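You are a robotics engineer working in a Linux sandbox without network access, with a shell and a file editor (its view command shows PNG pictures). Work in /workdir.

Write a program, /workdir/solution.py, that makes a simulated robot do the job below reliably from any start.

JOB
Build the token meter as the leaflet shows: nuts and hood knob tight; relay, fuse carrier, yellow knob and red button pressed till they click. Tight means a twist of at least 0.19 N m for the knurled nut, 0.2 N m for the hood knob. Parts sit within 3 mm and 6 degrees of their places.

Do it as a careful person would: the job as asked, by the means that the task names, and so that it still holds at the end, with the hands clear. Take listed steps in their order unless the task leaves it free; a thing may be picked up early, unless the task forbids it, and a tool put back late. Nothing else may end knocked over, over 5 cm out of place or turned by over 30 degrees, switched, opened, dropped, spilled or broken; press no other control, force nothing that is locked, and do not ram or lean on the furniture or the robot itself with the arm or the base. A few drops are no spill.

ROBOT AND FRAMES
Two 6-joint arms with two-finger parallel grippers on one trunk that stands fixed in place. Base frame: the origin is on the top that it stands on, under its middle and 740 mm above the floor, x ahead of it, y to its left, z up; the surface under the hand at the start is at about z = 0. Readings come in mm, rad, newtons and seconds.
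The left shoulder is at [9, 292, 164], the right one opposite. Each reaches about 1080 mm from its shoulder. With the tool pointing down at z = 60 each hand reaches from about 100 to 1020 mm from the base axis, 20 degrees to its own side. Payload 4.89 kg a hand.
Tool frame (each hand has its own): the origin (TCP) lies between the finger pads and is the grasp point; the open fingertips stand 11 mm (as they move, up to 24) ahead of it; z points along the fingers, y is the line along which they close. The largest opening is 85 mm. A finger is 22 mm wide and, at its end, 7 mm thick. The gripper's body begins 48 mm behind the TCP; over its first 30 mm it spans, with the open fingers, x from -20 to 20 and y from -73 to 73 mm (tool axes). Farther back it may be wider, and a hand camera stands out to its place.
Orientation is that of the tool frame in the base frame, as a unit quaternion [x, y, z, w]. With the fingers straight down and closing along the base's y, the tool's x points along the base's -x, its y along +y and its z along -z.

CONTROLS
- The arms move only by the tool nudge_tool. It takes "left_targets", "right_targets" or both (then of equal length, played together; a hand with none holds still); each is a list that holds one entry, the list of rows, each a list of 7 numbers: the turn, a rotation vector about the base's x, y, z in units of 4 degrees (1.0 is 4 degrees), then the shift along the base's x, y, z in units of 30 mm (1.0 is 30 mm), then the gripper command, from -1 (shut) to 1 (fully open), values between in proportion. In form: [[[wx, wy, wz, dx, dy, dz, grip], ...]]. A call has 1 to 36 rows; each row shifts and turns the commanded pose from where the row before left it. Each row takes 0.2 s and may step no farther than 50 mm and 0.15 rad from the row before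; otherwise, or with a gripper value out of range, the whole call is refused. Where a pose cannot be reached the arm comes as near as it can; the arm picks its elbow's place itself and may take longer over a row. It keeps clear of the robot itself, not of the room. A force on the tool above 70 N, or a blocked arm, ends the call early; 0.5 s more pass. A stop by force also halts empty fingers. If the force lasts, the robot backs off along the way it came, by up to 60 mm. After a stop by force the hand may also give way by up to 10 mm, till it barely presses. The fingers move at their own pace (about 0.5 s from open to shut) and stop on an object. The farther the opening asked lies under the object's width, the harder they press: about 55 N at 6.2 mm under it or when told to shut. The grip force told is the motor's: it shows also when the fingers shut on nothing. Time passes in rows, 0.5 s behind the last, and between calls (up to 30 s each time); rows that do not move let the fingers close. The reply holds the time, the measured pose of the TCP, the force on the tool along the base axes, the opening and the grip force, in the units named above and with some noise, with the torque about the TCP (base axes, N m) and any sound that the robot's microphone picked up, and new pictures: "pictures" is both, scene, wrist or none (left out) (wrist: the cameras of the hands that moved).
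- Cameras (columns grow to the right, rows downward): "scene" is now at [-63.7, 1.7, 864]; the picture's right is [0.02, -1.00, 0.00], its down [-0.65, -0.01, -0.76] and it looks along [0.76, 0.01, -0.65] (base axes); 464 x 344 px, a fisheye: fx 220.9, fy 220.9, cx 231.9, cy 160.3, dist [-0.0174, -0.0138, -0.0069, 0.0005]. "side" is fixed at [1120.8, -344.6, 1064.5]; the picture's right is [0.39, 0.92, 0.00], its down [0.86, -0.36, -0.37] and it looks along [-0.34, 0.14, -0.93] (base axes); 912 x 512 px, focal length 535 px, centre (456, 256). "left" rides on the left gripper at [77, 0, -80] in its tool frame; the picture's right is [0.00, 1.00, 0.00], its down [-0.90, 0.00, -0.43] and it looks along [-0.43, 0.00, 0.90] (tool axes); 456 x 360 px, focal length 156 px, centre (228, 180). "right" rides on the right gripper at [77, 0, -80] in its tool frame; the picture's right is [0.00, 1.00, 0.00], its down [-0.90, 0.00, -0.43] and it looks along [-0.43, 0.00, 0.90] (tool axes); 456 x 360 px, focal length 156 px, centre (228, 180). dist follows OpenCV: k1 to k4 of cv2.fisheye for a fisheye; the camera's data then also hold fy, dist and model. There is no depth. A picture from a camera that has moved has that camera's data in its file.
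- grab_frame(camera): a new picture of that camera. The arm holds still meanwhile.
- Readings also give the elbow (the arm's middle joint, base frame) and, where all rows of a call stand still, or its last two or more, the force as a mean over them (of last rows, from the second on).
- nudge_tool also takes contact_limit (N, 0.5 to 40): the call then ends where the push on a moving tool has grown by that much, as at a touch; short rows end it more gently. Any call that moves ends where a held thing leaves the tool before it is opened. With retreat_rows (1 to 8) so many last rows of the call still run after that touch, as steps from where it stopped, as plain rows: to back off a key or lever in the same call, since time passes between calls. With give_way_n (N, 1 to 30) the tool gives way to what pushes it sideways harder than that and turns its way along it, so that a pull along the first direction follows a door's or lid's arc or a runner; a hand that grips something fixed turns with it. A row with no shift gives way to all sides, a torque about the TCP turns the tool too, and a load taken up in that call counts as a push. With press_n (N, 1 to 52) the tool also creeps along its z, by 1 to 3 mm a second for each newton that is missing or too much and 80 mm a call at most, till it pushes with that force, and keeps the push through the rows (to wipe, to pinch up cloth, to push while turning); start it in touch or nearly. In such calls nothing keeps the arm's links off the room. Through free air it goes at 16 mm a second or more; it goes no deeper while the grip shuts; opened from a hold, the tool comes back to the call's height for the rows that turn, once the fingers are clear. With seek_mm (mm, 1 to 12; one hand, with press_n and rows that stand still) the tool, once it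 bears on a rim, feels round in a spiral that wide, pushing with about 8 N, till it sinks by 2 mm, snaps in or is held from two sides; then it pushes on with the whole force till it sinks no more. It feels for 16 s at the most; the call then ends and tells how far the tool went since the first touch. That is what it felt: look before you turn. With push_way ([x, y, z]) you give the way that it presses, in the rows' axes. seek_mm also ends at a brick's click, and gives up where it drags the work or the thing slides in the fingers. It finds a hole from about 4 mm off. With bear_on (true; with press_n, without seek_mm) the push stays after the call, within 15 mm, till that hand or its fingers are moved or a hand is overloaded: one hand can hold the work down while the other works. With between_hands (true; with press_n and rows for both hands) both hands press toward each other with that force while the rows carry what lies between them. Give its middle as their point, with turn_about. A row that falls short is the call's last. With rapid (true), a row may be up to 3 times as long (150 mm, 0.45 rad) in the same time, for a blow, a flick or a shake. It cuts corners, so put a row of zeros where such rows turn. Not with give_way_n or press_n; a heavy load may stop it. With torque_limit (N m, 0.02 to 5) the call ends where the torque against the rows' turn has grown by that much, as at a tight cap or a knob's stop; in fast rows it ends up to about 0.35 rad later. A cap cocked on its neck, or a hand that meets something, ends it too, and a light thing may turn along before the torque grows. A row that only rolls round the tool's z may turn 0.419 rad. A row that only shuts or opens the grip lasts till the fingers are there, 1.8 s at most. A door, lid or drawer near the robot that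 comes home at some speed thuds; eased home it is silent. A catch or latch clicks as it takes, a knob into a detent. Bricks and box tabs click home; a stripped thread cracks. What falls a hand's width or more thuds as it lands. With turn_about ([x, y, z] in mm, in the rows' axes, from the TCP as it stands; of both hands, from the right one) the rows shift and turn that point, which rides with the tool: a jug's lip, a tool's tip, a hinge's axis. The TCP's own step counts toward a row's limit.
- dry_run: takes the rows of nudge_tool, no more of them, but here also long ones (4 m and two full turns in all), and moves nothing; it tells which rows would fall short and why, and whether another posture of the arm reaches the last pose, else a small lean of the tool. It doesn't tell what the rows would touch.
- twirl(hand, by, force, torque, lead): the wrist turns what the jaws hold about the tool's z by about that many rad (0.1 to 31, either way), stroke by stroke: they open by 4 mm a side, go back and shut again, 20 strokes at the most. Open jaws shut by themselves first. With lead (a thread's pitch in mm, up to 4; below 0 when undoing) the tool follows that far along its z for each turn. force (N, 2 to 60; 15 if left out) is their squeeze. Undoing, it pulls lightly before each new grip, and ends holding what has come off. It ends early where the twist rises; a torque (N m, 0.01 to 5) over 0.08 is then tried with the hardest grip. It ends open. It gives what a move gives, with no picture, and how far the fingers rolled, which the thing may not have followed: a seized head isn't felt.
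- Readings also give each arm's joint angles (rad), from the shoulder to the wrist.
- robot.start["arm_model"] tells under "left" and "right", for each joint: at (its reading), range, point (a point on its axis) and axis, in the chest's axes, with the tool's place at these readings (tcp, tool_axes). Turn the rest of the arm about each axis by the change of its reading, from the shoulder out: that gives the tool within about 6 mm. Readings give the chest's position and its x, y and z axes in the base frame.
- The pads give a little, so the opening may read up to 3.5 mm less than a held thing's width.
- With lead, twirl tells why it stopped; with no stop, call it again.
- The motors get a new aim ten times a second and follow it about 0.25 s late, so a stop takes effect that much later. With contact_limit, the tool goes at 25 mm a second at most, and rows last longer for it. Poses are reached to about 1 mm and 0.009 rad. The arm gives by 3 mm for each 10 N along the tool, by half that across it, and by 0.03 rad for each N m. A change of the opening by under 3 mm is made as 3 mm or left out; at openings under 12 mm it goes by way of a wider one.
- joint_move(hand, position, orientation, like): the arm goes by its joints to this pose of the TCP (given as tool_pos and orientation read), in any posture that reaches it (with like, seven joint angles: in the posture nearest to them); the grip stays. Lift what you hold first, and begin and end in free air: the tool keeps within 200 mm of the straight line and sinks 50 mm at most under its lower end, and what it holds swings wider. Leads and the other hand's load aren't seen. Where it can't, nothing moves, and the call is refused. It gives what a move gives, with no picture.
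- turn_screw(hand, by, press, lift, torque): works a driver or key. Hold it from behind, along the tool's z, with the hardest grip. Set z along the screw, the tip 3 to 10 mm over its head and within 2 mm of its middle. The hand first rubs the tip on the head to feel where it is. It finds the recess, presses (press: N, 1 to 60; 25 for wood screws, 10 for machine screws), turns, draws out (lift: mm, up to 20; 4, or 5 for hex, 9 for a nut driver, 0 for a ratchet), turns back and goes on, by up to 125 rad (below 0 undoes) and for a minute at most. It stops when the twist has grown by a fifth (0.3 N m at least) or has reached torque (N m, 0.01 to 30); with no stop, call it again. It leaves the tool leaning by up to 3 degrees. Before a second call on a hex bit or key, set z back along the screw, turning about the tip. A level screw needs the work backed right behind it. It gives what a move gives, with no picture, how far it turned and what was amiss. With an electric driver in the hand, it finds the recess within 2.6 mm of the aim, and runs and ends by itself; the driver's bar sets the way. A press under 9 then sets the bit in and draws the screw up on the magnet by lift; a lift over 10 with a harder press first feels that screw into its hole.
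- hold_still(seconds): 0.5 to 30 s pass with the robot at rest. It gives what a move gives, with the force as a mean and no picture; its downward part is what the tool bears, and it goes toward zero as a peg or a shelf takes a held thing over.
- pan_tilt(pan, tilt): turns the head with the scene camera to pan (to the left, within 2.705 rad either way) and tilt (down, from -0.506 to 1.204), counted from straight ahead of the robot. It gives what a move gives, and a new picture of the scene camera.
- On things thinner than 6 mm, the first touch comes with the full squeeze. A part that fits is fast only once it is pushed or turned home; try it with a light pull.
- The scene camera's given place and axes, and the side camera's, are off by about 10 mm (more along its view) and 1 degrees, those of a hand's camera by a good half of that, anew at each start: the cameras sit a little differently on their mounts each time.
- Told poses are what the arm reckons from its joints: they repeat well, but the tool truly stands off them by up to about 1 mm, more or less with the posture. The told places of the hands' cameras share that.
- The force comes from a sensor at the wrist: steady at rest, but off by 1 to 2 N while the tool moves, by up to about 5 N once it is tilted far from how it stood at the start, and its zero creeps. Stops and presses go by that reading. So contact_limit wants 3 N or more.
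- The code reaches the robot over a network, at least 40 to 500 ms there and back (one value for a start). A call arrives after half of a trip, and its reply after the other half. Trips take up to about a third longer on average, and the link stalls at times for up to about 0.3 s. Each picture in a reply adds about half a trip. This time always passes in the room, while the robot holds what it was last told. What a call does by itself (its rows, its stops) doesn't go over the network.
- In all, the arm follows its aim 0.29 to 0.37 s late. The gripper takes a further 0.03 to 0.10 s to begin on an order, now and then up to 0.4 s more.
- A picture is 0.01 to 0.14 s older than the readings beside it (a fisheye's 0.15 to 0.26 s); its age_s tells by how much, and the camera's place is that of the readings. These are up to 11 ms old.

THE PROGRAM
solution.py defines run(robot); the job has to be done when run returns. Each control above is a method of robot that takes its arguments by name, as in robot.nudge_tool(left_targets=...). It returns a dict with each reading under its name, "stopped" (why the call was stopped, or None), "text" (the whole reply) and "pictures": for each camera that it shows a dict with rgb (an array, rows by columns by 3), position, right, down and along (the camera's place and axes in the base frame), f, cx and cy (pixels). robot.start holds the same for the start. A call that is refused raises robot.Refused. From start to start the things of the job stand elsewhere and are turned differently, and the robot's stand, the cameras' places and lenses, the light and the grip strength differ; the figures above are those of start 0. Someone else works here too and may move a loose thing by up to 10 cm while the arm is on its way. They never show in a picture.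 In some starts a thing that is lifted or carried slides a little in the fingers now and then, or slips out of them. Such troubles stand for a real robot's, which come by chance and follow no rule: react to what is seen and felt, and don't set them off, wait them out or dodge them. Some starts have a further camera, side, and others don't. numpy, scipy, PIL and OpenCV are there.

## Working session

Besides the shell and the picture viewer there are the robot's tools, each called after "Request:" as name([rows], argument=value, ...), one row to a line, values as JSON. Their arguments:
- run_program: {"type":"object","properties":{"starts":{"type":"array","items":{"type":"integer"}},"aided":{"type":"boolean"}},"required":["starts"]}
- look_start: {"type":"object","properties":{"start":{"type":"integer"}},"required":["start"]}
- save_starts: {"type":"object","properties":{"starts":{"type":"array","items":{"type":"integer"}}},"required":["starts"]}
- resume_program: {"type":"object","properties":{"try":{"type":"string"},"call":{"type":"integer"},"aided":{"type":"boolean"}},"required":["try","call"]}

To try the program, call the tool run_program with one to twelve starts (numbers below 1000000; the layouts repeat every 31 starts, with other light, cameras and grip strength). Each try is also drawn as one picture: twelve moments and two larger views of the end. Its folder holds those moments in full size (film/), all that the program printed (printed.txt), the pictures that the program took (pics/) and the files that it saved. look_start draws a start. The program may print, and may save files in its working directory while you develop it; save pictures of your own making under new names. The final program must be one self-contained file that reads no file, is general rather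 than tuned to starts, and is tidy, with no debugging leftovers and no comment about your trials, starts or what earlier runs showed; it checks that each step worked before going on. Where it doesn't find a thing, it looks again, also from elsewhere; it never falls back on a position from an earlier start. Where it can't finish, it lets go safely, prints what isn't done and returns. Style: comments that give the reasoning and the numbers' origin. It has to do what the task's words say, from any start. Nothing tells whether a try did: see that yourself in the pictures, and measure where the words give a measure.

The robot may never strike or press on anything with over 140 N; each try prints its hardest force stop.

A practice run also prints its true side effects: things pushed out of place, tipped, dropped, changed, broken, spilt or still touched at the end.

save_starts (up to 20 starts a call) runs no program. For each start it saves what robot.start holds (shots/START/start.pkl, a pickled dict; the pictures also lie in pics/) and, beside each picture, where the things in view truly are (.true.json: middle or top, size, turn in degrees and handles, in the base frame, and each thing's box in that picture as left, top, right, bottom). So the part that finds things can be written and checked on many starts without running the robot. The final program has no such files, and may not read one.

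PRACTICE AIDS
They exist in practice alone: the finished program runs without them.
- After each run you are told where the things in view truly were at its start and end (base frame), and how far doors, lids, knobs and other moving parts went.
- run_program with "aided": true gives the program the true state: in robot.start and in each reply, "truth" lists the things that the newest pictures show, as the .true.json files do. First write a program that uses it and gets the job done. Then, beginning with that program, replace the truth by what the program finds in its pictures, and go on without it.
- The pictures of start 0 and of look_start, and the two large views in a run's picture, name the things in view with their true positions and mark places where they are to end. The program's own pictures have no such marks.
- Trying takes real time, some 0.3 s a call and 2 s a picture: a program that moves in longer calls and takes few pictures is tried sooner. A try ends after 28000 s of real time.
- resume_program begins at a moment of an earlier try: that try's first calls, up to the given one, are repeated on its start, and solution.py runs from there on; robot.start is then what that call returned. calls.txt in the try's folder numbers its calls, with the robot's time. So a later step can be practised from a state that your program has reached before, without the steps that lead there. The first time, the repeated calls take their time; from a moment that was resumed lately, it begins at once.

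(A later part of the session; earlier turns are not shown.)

```bash
cd /workdir && ls && ls src && wc -l src/*.py && cat build.py
```

```text
build.py
dev
pics
runs
shots
solution.py
src
src_ctx3
src_ctx4
start0
summ.py
m1_geometry.py
m2_parts.py
m3_edges.py
m4_planning.py
m5_grasps.py
m6_hand.py
m6a_colour.py
m7_bench.py
m8_job.py
  104 src/m1_geometry.py
  219 src/m2_parts.py
  139 src/m3_edges.py
  184 src/m4_planning.py
  199 src/m5_grasps.py
  121 src/m6_hand.py
  171 src/m6a_colour.py
  193 src/m7_bench.py
  405 src/m8_job.py
 1735 total
import glob,sys,re
mode=sys.argv[1]
src=''.join(open(f).read() for f in sorted(glob.glob('/workdir/src/m*.py')))
if mode=='final':
    src=''.join(l for l in src.splitlines(True) if not l.rstrip().endswith('#D'))
else:
    src+=open('/workdir/dev/hooks.py').read()
    for f in sys.argv[2:]: src+='\n'+open('/workdir/dev/'+f).read()
compile(src,'solution.py','exec')
open('/workdir/solution.py','w').write(src)
print(len(src.splitlines()),'lines')
```

```bash
cd /workdir && cat src/m1_geometry.py src/m2_parts.py
```

```text
"""Builds the token meter in the leaflet's order, guided by the hand cameras and the wrist forces.

Lengths are in mm, angles in degrees, forces in N. A pose is a 4 x 4 matrix.
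"""
import contextlib
import functools
import itertools
import math
import re
from dataclasses import dataclass

import cv2
import numpy as np
from scipy.spatial.transform import Rotation


class Trouble(Exception):
    """A step did not work out. The message says what was seen or felt."""


class Slipped(Trouble):
    """The part fell out of the fingers."""


class WrongWayUp(Trouble):
    """A part whose two ends look alike went on, but did not click."""


# ---------------------------------------------------------------- geometry

def pose(position=(0, 0, 0), axes=np.eye(3)):
    T = np.eye(4)
    T[:3, :3], T[:3, 3] = axes, position
    return T


def turn(axis, angle):
    return pose(axes=Rotation.from_euler(axis, angle, degrees=True).as_matrix())


def shift(x=0.0, y=0.0, z=0.0):
    return pose((x, y, z))


def flat(x, y, yaw=0.0, z=0.0):
    return shift(x, y, z) @ turn('z', yaw)


def nudged(T, step):
    """T shifted along its own axes by step[:3] and turned about them by step[3:]."""
    return T @ pose(step[:3], Rotation.from_rotvec(np.radians(step[3:])).as_matrix())


def change(A, B):
    """The step by which A is nudged to B."""
    T = inv(A) @ B
    return np.r_[T[:3, 3], Rotation.from_matrix(T[:3, :3]).as_rotvec(degrees=True)]


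def inv(T):
    return np.linalg.inv(T)


def apply(T, points):
    return np.asarray(points, float) @ T[:3, :3].T + T[:3, 3]


def unit(v):
    return v / np.maximum(np.linalg.norm(v, axis=-1, keepdims=True), 1e-9)


def yaw_of(T):
    return math.degrees(math.atan2(T[1, 0], T[0, 0]))


def apart(A, B):
    """Distance and angle between two poses."""
    return (np.linalg.norm(A[:3, 3] - B[:3, 3]),
            math.degrees(Rotation.from_matrix(A[:3, :3].T @ B[:3, :3]).magnitude()))


def box(x, y, size_x, size_y, z0, z1):
    """An upright box, as its lowest and its highest corner."""
    return (x - size_x / 2, y - size_y / 2, z0, x + size_x / 2, y + size_y / 2, z1)


def loop(x, y, size_x, size_y, z):
    """The four sides of a level rectangle."""
    corners = [(x + i * size_x / 2, y + j * size_y / 2, z)
               for i, j in ((-1, -1), (1, -1), (1, 1), (-1, 1))]
    return [(corners[k - 1], corners[k]) for k in range(4)]


def box_lines(b):
    outline = ((b[0] + b[3]) / 2, (b[1] + b[4]) / 2, b[3] - b[0], b[4] - b[1])
    low, high = loop(*outline, b[2]), loop(*outline, b[5])
    return low + high + [(a[0], c[0]) for a, c in zip(low, high)]


def walls(x, y, size_x, size_y, thick, z0, z1):
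    """The four boxes that make an open frame."""
    dx, dy = (size_x - thick) / 2, (size_y - thick) / 2
    return ([box(x + s * dx, y, thick, size_y, z0, z1) for s in (-1, 1)]
            + [box(x, y + s * dy, size_x, thick, z0, z1) for s in (-1, 1)])


# ---------------------------------------------------------------- the parts

class Shape:
    """What a camera can see of a thing.

    boxes and upright rods (x, y, radius, z0, z1) are solids with sharp edges; fill are boxes that
    only hide; lines and level rings (x, y, radius, z) are further edges.
    """

    def __init__(self, boxes=(), rods=(), lines=(), rings=(), fill=()):
        self.boxes = np.array([*boxes, *fill], float).reshape(-1, 6)
        self.rods = np.array(rods, float).reshape(-1, 5)
        self.lines = np.array([*(line for b in boxes for line in box_lines(b)), *lines], float)
        self.rings = [*rings, *((x, y, r, z) for x, y, r, *ends in rods for z in ends)]

    def edges(self, eye, spacing):
        """Points along the edges as seen from eye, and the edges' directions there."""
        lines = list(self.lines)
        for x, y, r, *ends in self.rods:
            d = eye[:2] - (x, y)
            if np.hypot(*d) > 1.2 * r:
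                for s in (-1, 1):
                    a = math.atan2(d[1], d[0]) + s * math.acos(r / np.hypot(*d))
                    lines.append(np.array([(x + r * math.cos(a), y + r * math.sin(a), z)
                                           for z in ends]))
        points, tangents = [], []
        for a, b in lines:
            count = round(np.linalg.norm(b - a) / spacing)
            points.append(np.linspace(a, b, count + 2)[1:-1])
            tangents.append(np.tile(unit(b - a), (count, 1)))
        for x, y, r, z in self.rings:
            a = np.linspace(0, 2 * np.pi, max(8, round(2 * np.pi * r / spacing)), endpoint=False)
            points.append(np.c_[x + r * np.cos(a), y + r * np.sin(a), 0 * a + z])
            tangents.append(np.c_[-np.sin(a), np.cos(a), 0 * a])
        return np.vstack(points), np.vstack(tangents)

    def depths(self, eye, rays, grow=0.0):
        """After how many of its lengths each ray meets each solid, grown by that much."""
        rays = np.where(np.abs(rays) < 1e-9, 1e-9, rays)[:, None]
        a, b = (self.boxes[:, :3] - grow - eye) / rays, (self.boxes[:, 3:] + grow - eye) / rays
        centres = self.rods[:, :2] - eye[:2]
        level = (rays[..., :2] ** 2).sum(-1)
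        middle = (rays[..., :2] * centres).sum(-1) / level
        miss = ((centres ** 2).sum(-1) - (self.rods[:, 2] + grow) ** 2) / level
        half = np.sqrt(np.maximum(middle ** 2 - miss, 0))
        c, d = ((self.rods[:, k] + s * grow - eye[2]) / rays[..., 2] for k, s in ((3, -1), (4, 1)))
        enter = np.c_[np.minimum(a, b).max(-1), np.maximum(middle - half, np.minimum(c, d))]
        leave = np.c_[np.maximum(a, b).min(-1), np.minimum(middle + half, np.maximum(c, d))]
        return np.where(np.maximum(enter, 0) < leave, enter, np.inf)

    def hides(self, eye, points, grow=-0.15):
        """Whether the solids stand between the eye and each point."""
        return (self.depths(eye, points - eye, grow) < 1).any(-1)


@dataclass(frozen=True)
class Grip:
    """Fingers that close along an axis of the part, with their tips so high above its foot."""
    axis: str
    width: float
    tips: float
    x: float = 0.0
    y: float = 0.0


@dataclass(eq=False)
class Kind:
    """A kind of part. Its frame lies in the middle of its foot, as it stands in the meter."""
    name: str
    paints: tuple           # that of the shape's first solid, and that of the others
    size: tuple
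    shape: Shape
    grips: tuple = ()       # the first one leaves room for the fingers inside the meter
    turns: tuple = (0, 180)  # yaws at which it is the same
    bulk: list = None       # boxes to keep clear of

    def __post_init__(self):
        self.bulk = self.bulk or [box(0, 0, *self.size[:2], 0, self.size[2])]


def block(name, paint, size, tips):
    """A plug-in block with a lead-in bevel round its foot."""
    x, y, z = size
    lines = loop(0, 0, x - 2.4, y - 2.4, 0)
    return Kind(name, (paint, paint), size, Shape([box(0, 0, x, y, 1.2, z)], lines=lines),
                (Grip('x', x, tips), Grip('y', y, tips)))


def knob(name, paint, width, height, tips):
    return Kind(name, (paint, paint), (width, width, height),
                Shape(rods=[(0, 0, width / 2, 0, height)]), (Grip('y', width, tips),), ROUND)


ROUND = tuple(range(0, 360, 15))
STUDS = ((15, 30), (95, 46))
SHAFT, POST, ROD = (-88, 0), (-25, 0), (100, -3)
RIMS = ((-90, -42, 40.4, 34.4), (-45, -42, 24.2, 30.2), (-8, -42, 16.2, 28.2))
STANDOFFS = ((-104, 56), (-36, 56), (-104, 24), (-36, 24))
PEGS = [box(i * 115.3, j * 70.2, 5.6, 5.6, 8, 19.6) for i in (-1, 1) for j in (-1, 1)]

PLATE = Kind('back plate', ('grey', 'grey'), (248, 158, 8), Shape(
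    [box(0, 0, 248, 158, 0, 8), *PEGS],
    [(*at, 4.15, 8, 16) for at in STANDOFFS] + [(*at, 1.8, 16, 22.5) for at in STANDOFFS[:3]]
    + [(*at, 3, 8, 48) for at in STUDS]
    + [(*SHAFT, 6.6, 8, 16), (*SHAFT, 3, 16, 84), (*POST, 3.7, 8, 64), (*POST, 3, 64, 82),
       (*ROD, 6.2, 8, 14), (*ROD, 3, 14, 84)],
    [line for x, y, a, b in RIMS
     for line in box_lines(box(x, y, a, b, 8, 16)) + loop(x, y, a - 3, b - 3, 16)],
    fill=[wall for rim in RIMS for wall in walls(*rim, 1.5, 8, 16)]),
    turns=(0,),
    bulk=[box(0, 0, 248, 158, 0, 8), *PEGS, *(box(*rim, 0, 16) for rim in RIMS),
          *(box(*at, 8, 8, 0, 22) for at in STANDOFFS), *(box(*at, 8, 8, 0, 50) for at in STUDS),
          *(box(*at, 8, 8, 0, 86) for at in (SHAFT, POST, ROD))])

TRANSFORMER = Kind('transformer', ('black', 'yellow'), (36, 30, 32), Shape(
    [box(0, 0, 36, 30, 0, 26)], lines=loop(0, 0, 18, 29.5, 32),
    fill=[box(0, 0, 18, 29.5, 26, 31.5)]), (Grip('x', 36, 11), Grip('y', 30, 14)))
BOARD = Kind('timer board', ('green', 'black'), (80, 44, 26), Shape(
    [box(0, 0, 80, 44, 0, 2), box(0, 0, 41, 21, 2, 26), box(-31.3, 0, 9, 14, 2, 4)],
    [(31, -5, 2.5, 2, 11), (31, -13, 2.5, 2, 11)],
    rings=[(x + 70, y - 40, 2.8, 2) for x, y in STANDOFFS[:3]]),
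    (Grip('x', 41, 13), Grip('y', 21, 10)), (0,),
    [box(0, 0, 80, 44, 0, 3), box(0, 0, 41, 21, 0, 26), box(31, -9, 5, 13, 0, 11)])
RELAY = block('relay', 'blue', (20, 26, 32), 19)
FUSE = block('fuse carrier', 'red', (12, 24, 30), 16)
TRACK = Kind('token track', ('white', 'white'), (100, 42, 24), Shape(
    [box(0, 0, 60, 42, 0, 12), box(-40, 0, 20, 42, 0, 24), box(40, 0, 20, 42, 0, 24)],
    [(-18, -12, 2, 12, 19), (4, -12, 2, 12, 19)],
    rings=[(-40, -8, 3.5, 24), (40, 8, 3.5, 24), (12, 9, 7.5, 12)]),
    (Grip('y', 42, 2), Grip('x', 20, 14, 40), Grip('x', 20, 14, -40)), (0,),
    [box(0, 0, 100, 42, 0, 12), box(-40, 0, 20, 42, 0, 24), box(40, 0, 20, 42, 0, 24)])
MAGNET = knob('magnet', 'black', 14, 18, 8.5)
RAIL = Kind('gauge rail', ('brass', 'brass'), (36, 12, 11), Shape(
    [box(0, 0, 36, 12, 0, 11)], rings=[(x, 0, 2.4, 11) for x in (-11, 11)]),
    (Grip('y', 12, 2), Grip('x', 36, 2)))
COVER = Kind('track cover', ('orange', 'orange'), (100, 42, 18), Shape(
    [box(0, 0, 28, 12, 4, 18)], lines=loop(0, 0, 100, 42, 4),
    rings=[(-40, -8, 3.5, 4), (40, 8, 3.5, 4)]),
    (Grip('y', 12, 6), Grip('x', 28, 6)),
    bulk=[box(0, 0, 100, 42, 0, 4), box(0, 0, 28, 12, 0, 18)])
NUT = Kind('knurled nut', ('brass', 'black'), (24.8, 24.8, 15), Shape(
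    rods=[(0, 0, 12.2, 6, 15), (0, 0, 7, 0, 6), (0, 0, 3.4, -0.1, 15.1)]),
    (Grip('y', 24.8, 7),), ROUND)
CUP = Kind('cash cup', ('green', 'green'), (80, 44, 40), Shape(
    lines=loop(0, 0, 80, 44, 0) + loop(0, 0, 80, 44, 40) + loop(0, 0, 76, 40, 40),
    fill=[box(0, 0, 80, 44, 0, 2), *walls(0, 0, 80, 44, 2, 0, 40)]),
    (Grip('y', 44, 15), Grip('y', 44, 26), Grip('x', 80, 24)))
HOOD = Kind('hood', ('beige', 'grey'), (244, 154, 81), Shape(
    [box(0, 0, 244, 154, 0, 61), box(36, 0, 28, 54, 61, 81)],
    lines=loop(-70, 40, 50, 28, 61) + loop(36, 0, 4.8, 29.5, 81),
    rings=[(*at, 4.5, 61) for at in (SHAFT, POST, ROD)]),
    (Grip('x', 30, 63, 36),), (0,), [box(0, 0, 244, 154, 0, 61), box(36, 0, 30, 56, 0, 81)])
HOOD_KNOB = knob('hood knob', 'black', 26.6, 18, 5)
BUTTON = knob('red button', 'red', 18, 18, 5)
MINUTES_KNOB = knob('yellow knob', 'yellow', 24.4, 18, 5)

# The leaflet is an A3 board that leans back by 30 degrees from the front edge of a flat foot.
LEAFLET_BOARD = shift(97, 0, 7) @ turn('y', -30)
LEAFLET = Kind('leaflet', ('grey', 'grey'), (198, 420, 265), Shape(
    [box(0, 0, 198, 420, 0, 5)],
    lines=[apply(LEAFLET_BOARD @ turn('y', -90), side) for side in loop(148.5, 0, 297, 420, 0)],
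    fill=[box(91 - 0.577 * z, 0, 12, 412, z - 16, z) for z in range(18, 265, 20)]),
    turns=(0,), bulk=[box(0, 0, 198, 420, 0, 6), box(-25, 0, 120, 256, 0, 90)])

# A charger with four tall handsets stands before the trunk. The boxes are 100 mm wider than it
# is, since the robot does not always stand at the same place along the table.
FURNITURE = [box(140, -15, 200, 360, 0, 125), box(192, -15, 40, 324, 0, 242),
             box(185, 42, 50, 210, 0, 292)]


@dataclass(eq=False)
class Thing:
    kind: Kind
    pose: np.ndarray
    fitted: bool = False
    tumbled: bool = False   # it may lie any way up, aslant or on the meter

    def solids(self, spare=0):
        board = [(shift(z=spare) @ self.pose @ LEAFLET_BOARD, [box(-1, 0, 6, 424, 0, 298)])]
        return [(self.pose, self.kind.bulk), *(board if self.kind is LEAFLET else [])]

    def middle(self):
        return apply(self.pose, (0, 0, self.kind.size[2] / 2))


@dataclass
class Step:
    """A part and its place in the plate's frame.

    The part is clear of its seat when it is entry above that place. Lowered gently, it has found
    the seat if it comes nearer than engaged; on the seat's rim it stops at least 2 mm higher.
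    """
    kind: Kind
    place: np.ndarray
    entry: float
    engaged: float = 2.5
    finish: str = 'set'


# The leaflet's order. The magnet goes before the rail, which would leave the fingers no room.
STEPS = [
    Step(TRANSFORMER, shift(-90, -42, 8), 8),
    Step(BOARD, shift(-70, 40, 16), 8),
    Step(RELAY, shift(-45, -42, 8), 9, 10.5, 'click'),
    Step(FUSE, shift(-8, -42, 8), 9, 10.5, 'click'),
    Step(TRACK, shift(55, 38, 8), 41),
    Step(MAGNET, shift(67, 47, 13), 7),
    Step(RAIL, shift(48, 26, 20), 8),
    Step(COVER, shift(55, 38, 32), 17),
    Step(NUT, shift(*STUDS[0], 36), 12, 8, 'screw'),
    Step(NUT, shift(*STUDS[1], 36), 12, 8, 'screw'),
    Step(CUP, shift(62, -42, 8), 5, 0.8),
    Step(HOOD, shift(0, 0, 8), 20),
    Step(HOOD_KNOB, shift(*POST, 69), 13, 7.6, 'screw'),
    Step(BUTTON, shift(*ROD, 71), 13, 9.5, 'click'),
    Step(MINUTES_KNOB, shift(*SHAFT, 71), 13, 9.5, 'click'),
]
```

```bash
cd /workdir && cat src/m3_edges.py src/m4_planning.py
```

```text
# ---------------------------------------------------------------- fitting edges in pictures

def sample(image, pixels):
    """The colours at any array of picture positions, interpolated."""
    count = pixels.size // 2
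    grid = np.resize((pixels - 0.5).astype(np.float32), (count // 1024 + 1, 1024, 2))
    found = cv2.remap(image, grid, None, cv2.INTER_LINEAR, borderMode=cv2.BORDER_REPLICATE)
    return found.reshape(-1, 3)[:count].reshape(*pixels.shape[:-1], 3)


def edge_offsets(image, pixels, normals, reach):
    """How far along each normal the best edge lies, and how much it is to be trusted (0 to 1)."""
    steps = np.arange(-reach - 1.0, reach + 1.01, 0.5)
    line = pixels[:, None] + steps[:, None] * normals[:, None]
    along = (normals[:, ::-1] * (1, -1))[:, None]
    profile = sum(sample(image, line + k * along) for k in (-1, 0, 1)) / 3
    slope = np.linalg.norm(profile[:, 2:] - profile[:, :-2], axis=-1)
    low, middle, high = slope[:, :-2], slope[:, 1:-1], slope[:, 2:]
    at = steps[2:-2]
    peaks = np.where((middle >= low) & (middle > high), middle, 0)
    best = np.arange(len(pixels)), (peaks * np.exp(-(at / reach) ** 2)).argmax(1)
    low, middle, high = low[best], middle[best], high[best]
    vertex = np.clip(0.25 * (high - low) / np.maximum(2 * middle - low - high, 1e-3), -0.5, 0.5)
    # The grain alone gives slopes of about 5 grey levels a pixel.
    return at[best[1]] + vertex, np.clip((peaks[best] - 5) / 20, 0, 1)


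def hand_shape(gap):
    """The fingers, their slanting links and the palm, as they stand in the camera's way."""
    g, t = gap / 2, fingertip(gap)
    links = [box(0, s * y, 39, 17, z - 8, z + 8)
             for s in (-1, 1) for y, z in np.linspace((13, -78), (g + 8, t - 45), 5)]
    outer = [box(0, s * (g + 36), 27, 44, -100, t - 52) for s in (-1, 1)]
    return Shape(fill=finger_boxes(gap) + links + outer + [box(0, 0, 60, 76, -90, -66)])


def pad_edges(gap):
    """The sharp edges of the two pads that face the camera."""
    g, t = gap / 2 + 0.13, fingertip(gap) + 0.65
    return Shape(lines=[line for s in (-1, 1) for a, b in [(s * g, s * (g + 6.7))] for line in (
        ((11, a, t - 37.5), (11, a, t - 3)), ((11, b, t - 37.5), (11, b, t - 3)),
        ((11, a, t - 37.5), (11, b, t - 37.5)), ((11, a, t - 3), (11, b, t - 3)),
        ((-11, a, t - 37.5), (-11, a, t - 3)), ((-8, a, t), (8, a, t)))])


class View:
    """The newest picture of a hand's camera."""

    def __init__(self, hand):
        picture = hand.reply['pictures'][hand.side]
        self.rgb = picture['rgb'].astype(np.float32)
        self.focal, self.centre = picture['f'], np.array([picture['cx'], picture['cy']])
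        axes = np.array([picture[name] for name in ('right', 'down', 'along')]).T
        self.told = pose(picture['position'], Rotation.from_matrix(axes).as_matrix())
        self.hand, self.tool, self.gap = hand, hand.tool, hand.gap
        self.fingers = hand_shape(self.gap)

    def colours(self):
        return Colours(self.rgb, silhouette(self, self.tool, self.fingers.boxes))

    @property
    def camera(self):
        return self.told @ self.hand.mount

    def project(self, points):
        camera = self.camera
        local = (points - camera[:3, 3]) @ camera[:3, :3]
        return self.focal * local[..., :2] / np.maximum(local[..., 2:], 1) + self.centre

    def shows(self, points, screens):
        """Whether each point lies in the picture and behind none of the (pose, shape) screens."""
        shown = (np.abs(self.project(points) - self.centre) < self.centre - 4).all(-1)
        for T, shape in screens:
            back = inv(T)
            shown[shown] = ~shape.hides(apply(back, self.camera[:3, 3]),
                                        apply(back, points[shown]), 0.8)
        return shown

    def edge_points(self, shape, T, screens):
        """The visible edge points of a shape in the pose T, their pixels and their normals."""
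        eye = apply(inv(T), self.camera[:3, 3])
        points, tangents = shape.edges(eye, 2 * np.linalg.norm(eye) / self.focal)
        shown = ~shape.hides(eye, points) & self.shows(apply(T, points), screens)
        points, tangents = points[shown], tangents[shown]
        pixels = self.project(apply(T, points))
        along = unit(self.project(apply(T, points + 0.1 * tangents)) - pixels)
        return points, pixels, along[:, ::-1] * (1, -1)


def align(sights, spread, reaches):
    """Finds the numbers with which the edges of shapes fall on the edges in pictures.

    sights(numbers) lists (view, shape, pose, screens). The numbers start at 0 and are expected
    within spread. Each round looks for edges within its reach, in pixels. Returns the numbers
    and the share of the visible edges that was found.
    """
    numbers, prior = np.zeros(len(spread)), 0.25 / np.square(spread)
    for reach in reaches:
        varied = [sights(numbers + step) for step in 0.01 * np.eye(len(numbers))]
        slopes, found = [], []
        for k, (view, shape, T, screens) in enumerate(sights(numbers)):
            points, pixels, normals = view.edge_points(shape, T, screens)
            if len(points):
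                moved = np.array([view.project(apply(other[k][2], points)) for other in varied])
                slopes.append(((moved - pixels) * normals).sum(-1).T / 0.01)
                found.append(edge_offsets(view.rgb, pixels, normals, reach))
        if not slopes:
            return numbers, 0.0
        slopes, (offsets, trust), step = np.vstack(slopes), np.hstack(found), 0 * numbers
        for _ in range(6):
            weights = trust / (1 + ((offsets - slopes @ step) / (0.25 * reach)) ** 2)
            step = np.linalg.solve(slopes.T @ (slopes * weights[:, None]) + np.diag(prior),
                                   slopes.T @ (weights * offsets) - prior * numbers)
        numbers = numbers + step
    # A handful of points proves little, so ten are counted as missed.
    return numbers, np.sum(trust * (np.abs(offsets - slopes @ step) < 0.7)) / (len(trust) + 10)


def has_slid(before, after, shape, held):
    """Whether a part has moved in the fingers between two pictures of that hand's camera.

    The pads let it move only in their own plane, which shifts it up or down the picture.
    """
    fingers = [(before.tool, before.fingers)]
    _, pixels, normals = before.edge_points(shape, before.tool @ held, fingers)
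    if not len(pixels):
        return False
    offsets, trust = edge_offsets(before.rgb, pixels, normals, 3)
    pixels, weights = pixels + offsets[:, None] * normals, trust * normals[:, 1] ** 2
    shifts, matches = np.arange(-12, 13), []
    for rows in shifts:
        offsets, trust = edge_offsets(after.rgb, pixels + (0, rows), normals, 1.5)
        matches.append(np.sum(weights * trust * (np.abs(offsets) < 0.7)))
    still = np.abs(shifts) < 2
    note('slide', weights.sum(), np.array(matches).round().astype(int))  #D
    return np.max(matches, where=~still, initial=0) > 1.3 * np.array(matches)[still].max() + 2


# ---------------------------------------------------------------- reach and clearance

DOWN = turn('y', 180)   # fingers straight down, camera on the robot's side
CLEAR = 3.0             # least room between the hand and a thing that it is not to touch


def fingertip(gap):
    """How far the tips stand ahead of the TCP: they swing on links, 11 mm open, 24 mm shut."""
    return math.sqrt(57.5 ** 2 - (gap / 2 - 5.5) ** 2) - 33


def finger_boxes(gap):
    """The pad with its narrower end, its backing and the link behind it, in the tool frame."""
    g, t = gap / 2, fingertip(gap)
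    return [b for s in (-1, 1) for b in (box(0, s * (g + 3.5), 22, 7, t - 38, t - 3),
                                         box(0, s * (g + 3.5), 16, 7, t - 3, t),
                                         box(0, s * (g + 10.5), 16, 7, t - 38, t - 7),
                                         box(0, s * (g + 16), 27, 32, t - 58, t - 38))]


# The gripper's body, its neck and the camera, each with some 3 mm to spare.
HAND_BOXES = [box(0, 0, 44, 150, -100, -47), box(0, 0, 120, 90, -160, -77),
              box(70, 0, 66, 48, -121, -79)]


def arm_posture(side, tools):
    """Solves the arm for a stack of tool poses.

    Returns its links as (start, end, radius), the wrist's roll and the slack to its nearest limit.
    The lengths and side offsets are those of robot.start['arm_model'].
    """
    inward = 1.0 if side == 'right' else -1.0
    base = np.array([60.0, -420.0 * inward, 164.0])
    x, z, tcp = tools[:, :3, 0], tools[:, :3, 2], tools[:, :3, 3]
    wrist = tcp - 242 * z
    d = wrist - base
    radius = np.hypot(d[:, 0], d[:, 1])
    swing = np.arctan2(d[:, 1], d[:, 0]) - inward * np.arcsin(134 / np.maximum(radius, 134))
    ahead = np.c_[np.cos(swing), np.sin(swing), 0 * swing]
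    across = np.c_[-np.sin(swing), np.cos(swing), 0 * swing]
    axis = unit(np.cross(z, across))
    knuckle = wrist - 100 * axis
    out, up = ((knuckle - base) * ahead).sum(1), knuckle[:, 2] - base[2]
    span = np.hypot(out, up)
    bend = np.arccos(np.clip((span ** 2 + 425 ** 2 - 392 ** 2) / (2 * 425 * span), -1, 1))
    rise = (np.arctan2(up, out) + bend)[:, None]
    elbow = base + 425 * (np.cos(rise) * ahead + np.sin(rise) * (0, 0, 1))
    roll = np.degrees(np.arctan2(-(x * np.cross(z, axis)).sum(1), -(x * axis).sum(1)))
    # Near full stretch (817) the elbow drops fast, and the wrist rolls 175 degrees at most.
    slack = np.minimum(np.minimum(span - 250, 812 - span), 2 * (172 - np.abs(roll)))
    n = inward * across
    links = [(base + 138 * n, elbow + 138 * n, 56), (elbow + 10 * n, elbow + 150 * n, 76),
             (0.25 * base + 0.75 * elbow + 138 * n, elbow + 138 * n, 78),
             (elbow + 7 * n, knuckle - 127 * n, 44), (knuckle - 135 * n, knuckle, 50),
             (knuckle - 15 * axis, wrist, 50), (wrist - 15 * z, tcp - 140 * z, 48)]
    return links, roll, slack


class Solids:
    """Boxes in any pose, gathered from (pose, boxes) pairs."""

    def __init__(self, groups):
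        boxes = [(T, np.array(b, float)) for T, group in groups for b in group]
        self.centres = np.array([apply(T, (b[:3] + b[3:]) / 2) for T, b in boxes])
        self.axes = np.array([T[:3, :3] for T, _ in boxes])
        self.halves = np.array([(b[3:] - b[:3]) / 2 for _, b in boxes])

    def lowest(self, frames):
        """The lowest height of these boxes as they ride on each of the frames."""
        up = frames[:, 2, :3]
        hang = (np.abs(up @ self.axes) * self.halves[:, None]).sum(-1)
        return (self.centres @ up.T - hang).min(0) + frames[:, 2, 3]

    def distance_to_points(self, points):
        local = (points.reshape(-1, 3) - self.centres[:, None]) @ self.axes
        outside = np.maximum(np.abs(local) - self.halves[:, None], 0)
        return np.sqrt((outside ** 2).sum(-1).min(0)).reshape(points.shape[:-1])

    def distance_to_solids(self, others, frames):
        """A lower bound on the distance to the others, as they ride on each of the frames."""
        least = np.full(len(frames), np.inf)
        for centre, axes, half in zip(others.centres, others.axes, others.halves):
            at, axes = frames[:, :3, :3] @ centre + frames[:, :3, 3], frames[:, :3, :3] @ axes
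            d = self.centres - at[:, None]
            mixed = np.abs(axes.transpose(0, 2, 1)[:, None] @ self.axes)
            there = np.abs(d @ axes) - half - np.einsum('nbij,bj->nbi', mixed, self.halves)
            here = np.abs(np.einsum('nbi,bij->nbj', d, self.axes)) - self.halves - half @ mixed
            gaps = [(np.maximum(side, 0) ** 2).sum(-1) for side in (there, here)]
            least = np.minimum(least, np.sqrt(np.maximum(*gaps).min(1)))
        return least


def clearance(side, tools, gap, room, load=(), mat=0.0):
    """Room left round the arm, the hand and its load at each tool pose; below 0 out of reach."""
    tools = np.reshape(tools, (-1, 4, 4))
    links, _, least = arm_posture(side, tools)
    reaches = least > 0
    if reaches.any():
        hand = Solids([(np.eye(4), finger_boxes(gap) + HAND_BOXES), *load])
        free = np.minimum(room.distance_to_solids(hand, tools[reaches]),
                          hand.lowest(tools[reaches]) - mat)
        for start, end, radius in links:
            count = 16 if np.linalg.norm(end[0] - start[0]) > 200 else 4
            points = np.linspace(start[reaches], end[reaches], count)
            distance = np.minimum(room.distance_to_points(points), points[..., 2] + 20)
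            free = np.minimum(free, distance.min(0) - radius)
        least[reaches] = np.minimum(least[reaches], free)
    return least


def to_chart(side, tool):
    """A tool pose as position, lean and yaw, with the yaw counted on through the wrist's range.

    A straight line in these six numbers never winds the wrist past its stop.
    """
    z = tool[:3, 2]
    lean = unit(np.array([z[1], -z[0], 0.0])) * math.acos(np.clip(-z[2], -1, 1))
    yaw = yaw_of(pose(axes=Rotation.from_rotvec(-lean).as_matrix()) @ tool @ DOWN)
    rough = -arm_posture(side, tool[None])[1][0]
    return np.r_[tool[:3, 3], np.degrees(lean[:2]), rough + (yaw - rough + 180) % 360 - 180]


def from_chart(points):
    lean = Rotation.from_rotvec(np.radians(np.c_[points[:, 3:5], np.zeros(len(points))]))
    tools = np.tile(np.eye(4), (len(points), 1, 1))
    tools[:, :3, :3] = (lean * Rotation.from_euler('z', points[:, 5:], degrees=True)).as_matrix()
    tools[:, :3, 3] = points[:, :3]
    return tools @ DOWN


def steps_between(a, b, stride, twist):
    """Even steps from a to b on the chart, without a itself."""
    count = max(np.linalg.norm((b - a)[:3]) / stride, np.linalg.norm((b - a)[3:]) / twist, 1)
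    return np.linspace(a, b, math.ceil(count) + 1)[1:]


def route(side, start, goal, gap, room, load=()):
    """Corners on the chart of a free way from start to goal, or None.

    The wanted room grows with the distance from either end, so the hand leaves and arrives
    closely but travels well above everything.
    """
    a, b = to_chart(side, start), to_chart(side, goal)
    at_ends = np.minimum(clearance(side, [start, goal], gap, room, load) - 1, CLEAR)
    # How far the fingers or their load hang below the TCP.
    ends = np.array([start, goal])
    hang = max(ends[:, 2, 3] - Solids([(np.eye(4), finger_boxes(gap)), *load]).lowest(ends))

    def is_free(corners, wanted):
        for p, q in zip(corners, corners[1:]):
            points = steps_between(p, q, 12, 4)
            way = [np.linalg.norm(points - end, axis=1) for end in (a, b)]
            need = np.minimum(np.minimum(*(c + 0.12 * w for c, w in zip(at_ends, way))), wanted)
            if (clearance(side, from_chart(points), gap, room, load) < need).any():
                return False
        return True

    def raised(p, z):
        return np.r_[p[:2], max(p[2], z), p[3:]]

    def drawn_in(p, z):
        return raised(p, z) - (0.4 * max(z - p[2], 0), 0, 0, 0, 0, 0)

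    def candidates():
        if np.linalg.norm((a - b)[:2]) < 60 or min(a[2], b[2]) > hang + 110:
            yield [a, b]
        # A load is carried as low as the things allow, so that it cannot fall far.
        for z in hang + np.array((50, 80, 110, 150, 200, 270) if load else (110, 150, 200, 270)):
            yield [a, raised(a, z), raised(b, z), b]
            yield [a, drawn_in(a, z), drawn_in(b, z), b]
        random = np.random.default_rng(0)
        for _ in range(150):
            p, q = (end + random.normal((0, 0, 50, 0, 0, 0), (25, 25, 30, 6, 6, 10))
                    for end in (a, b))
            middle = random.normal(raised((a + b) / 2, 220), (60, 60, 50, 10, 10, 25))
            yield [a, p, middle, q, b]

    for wanted in (20, 2 * CLEAR):
        for corners in candidates():
            if is_free(corners, wanted):
                return corners
    return None
```

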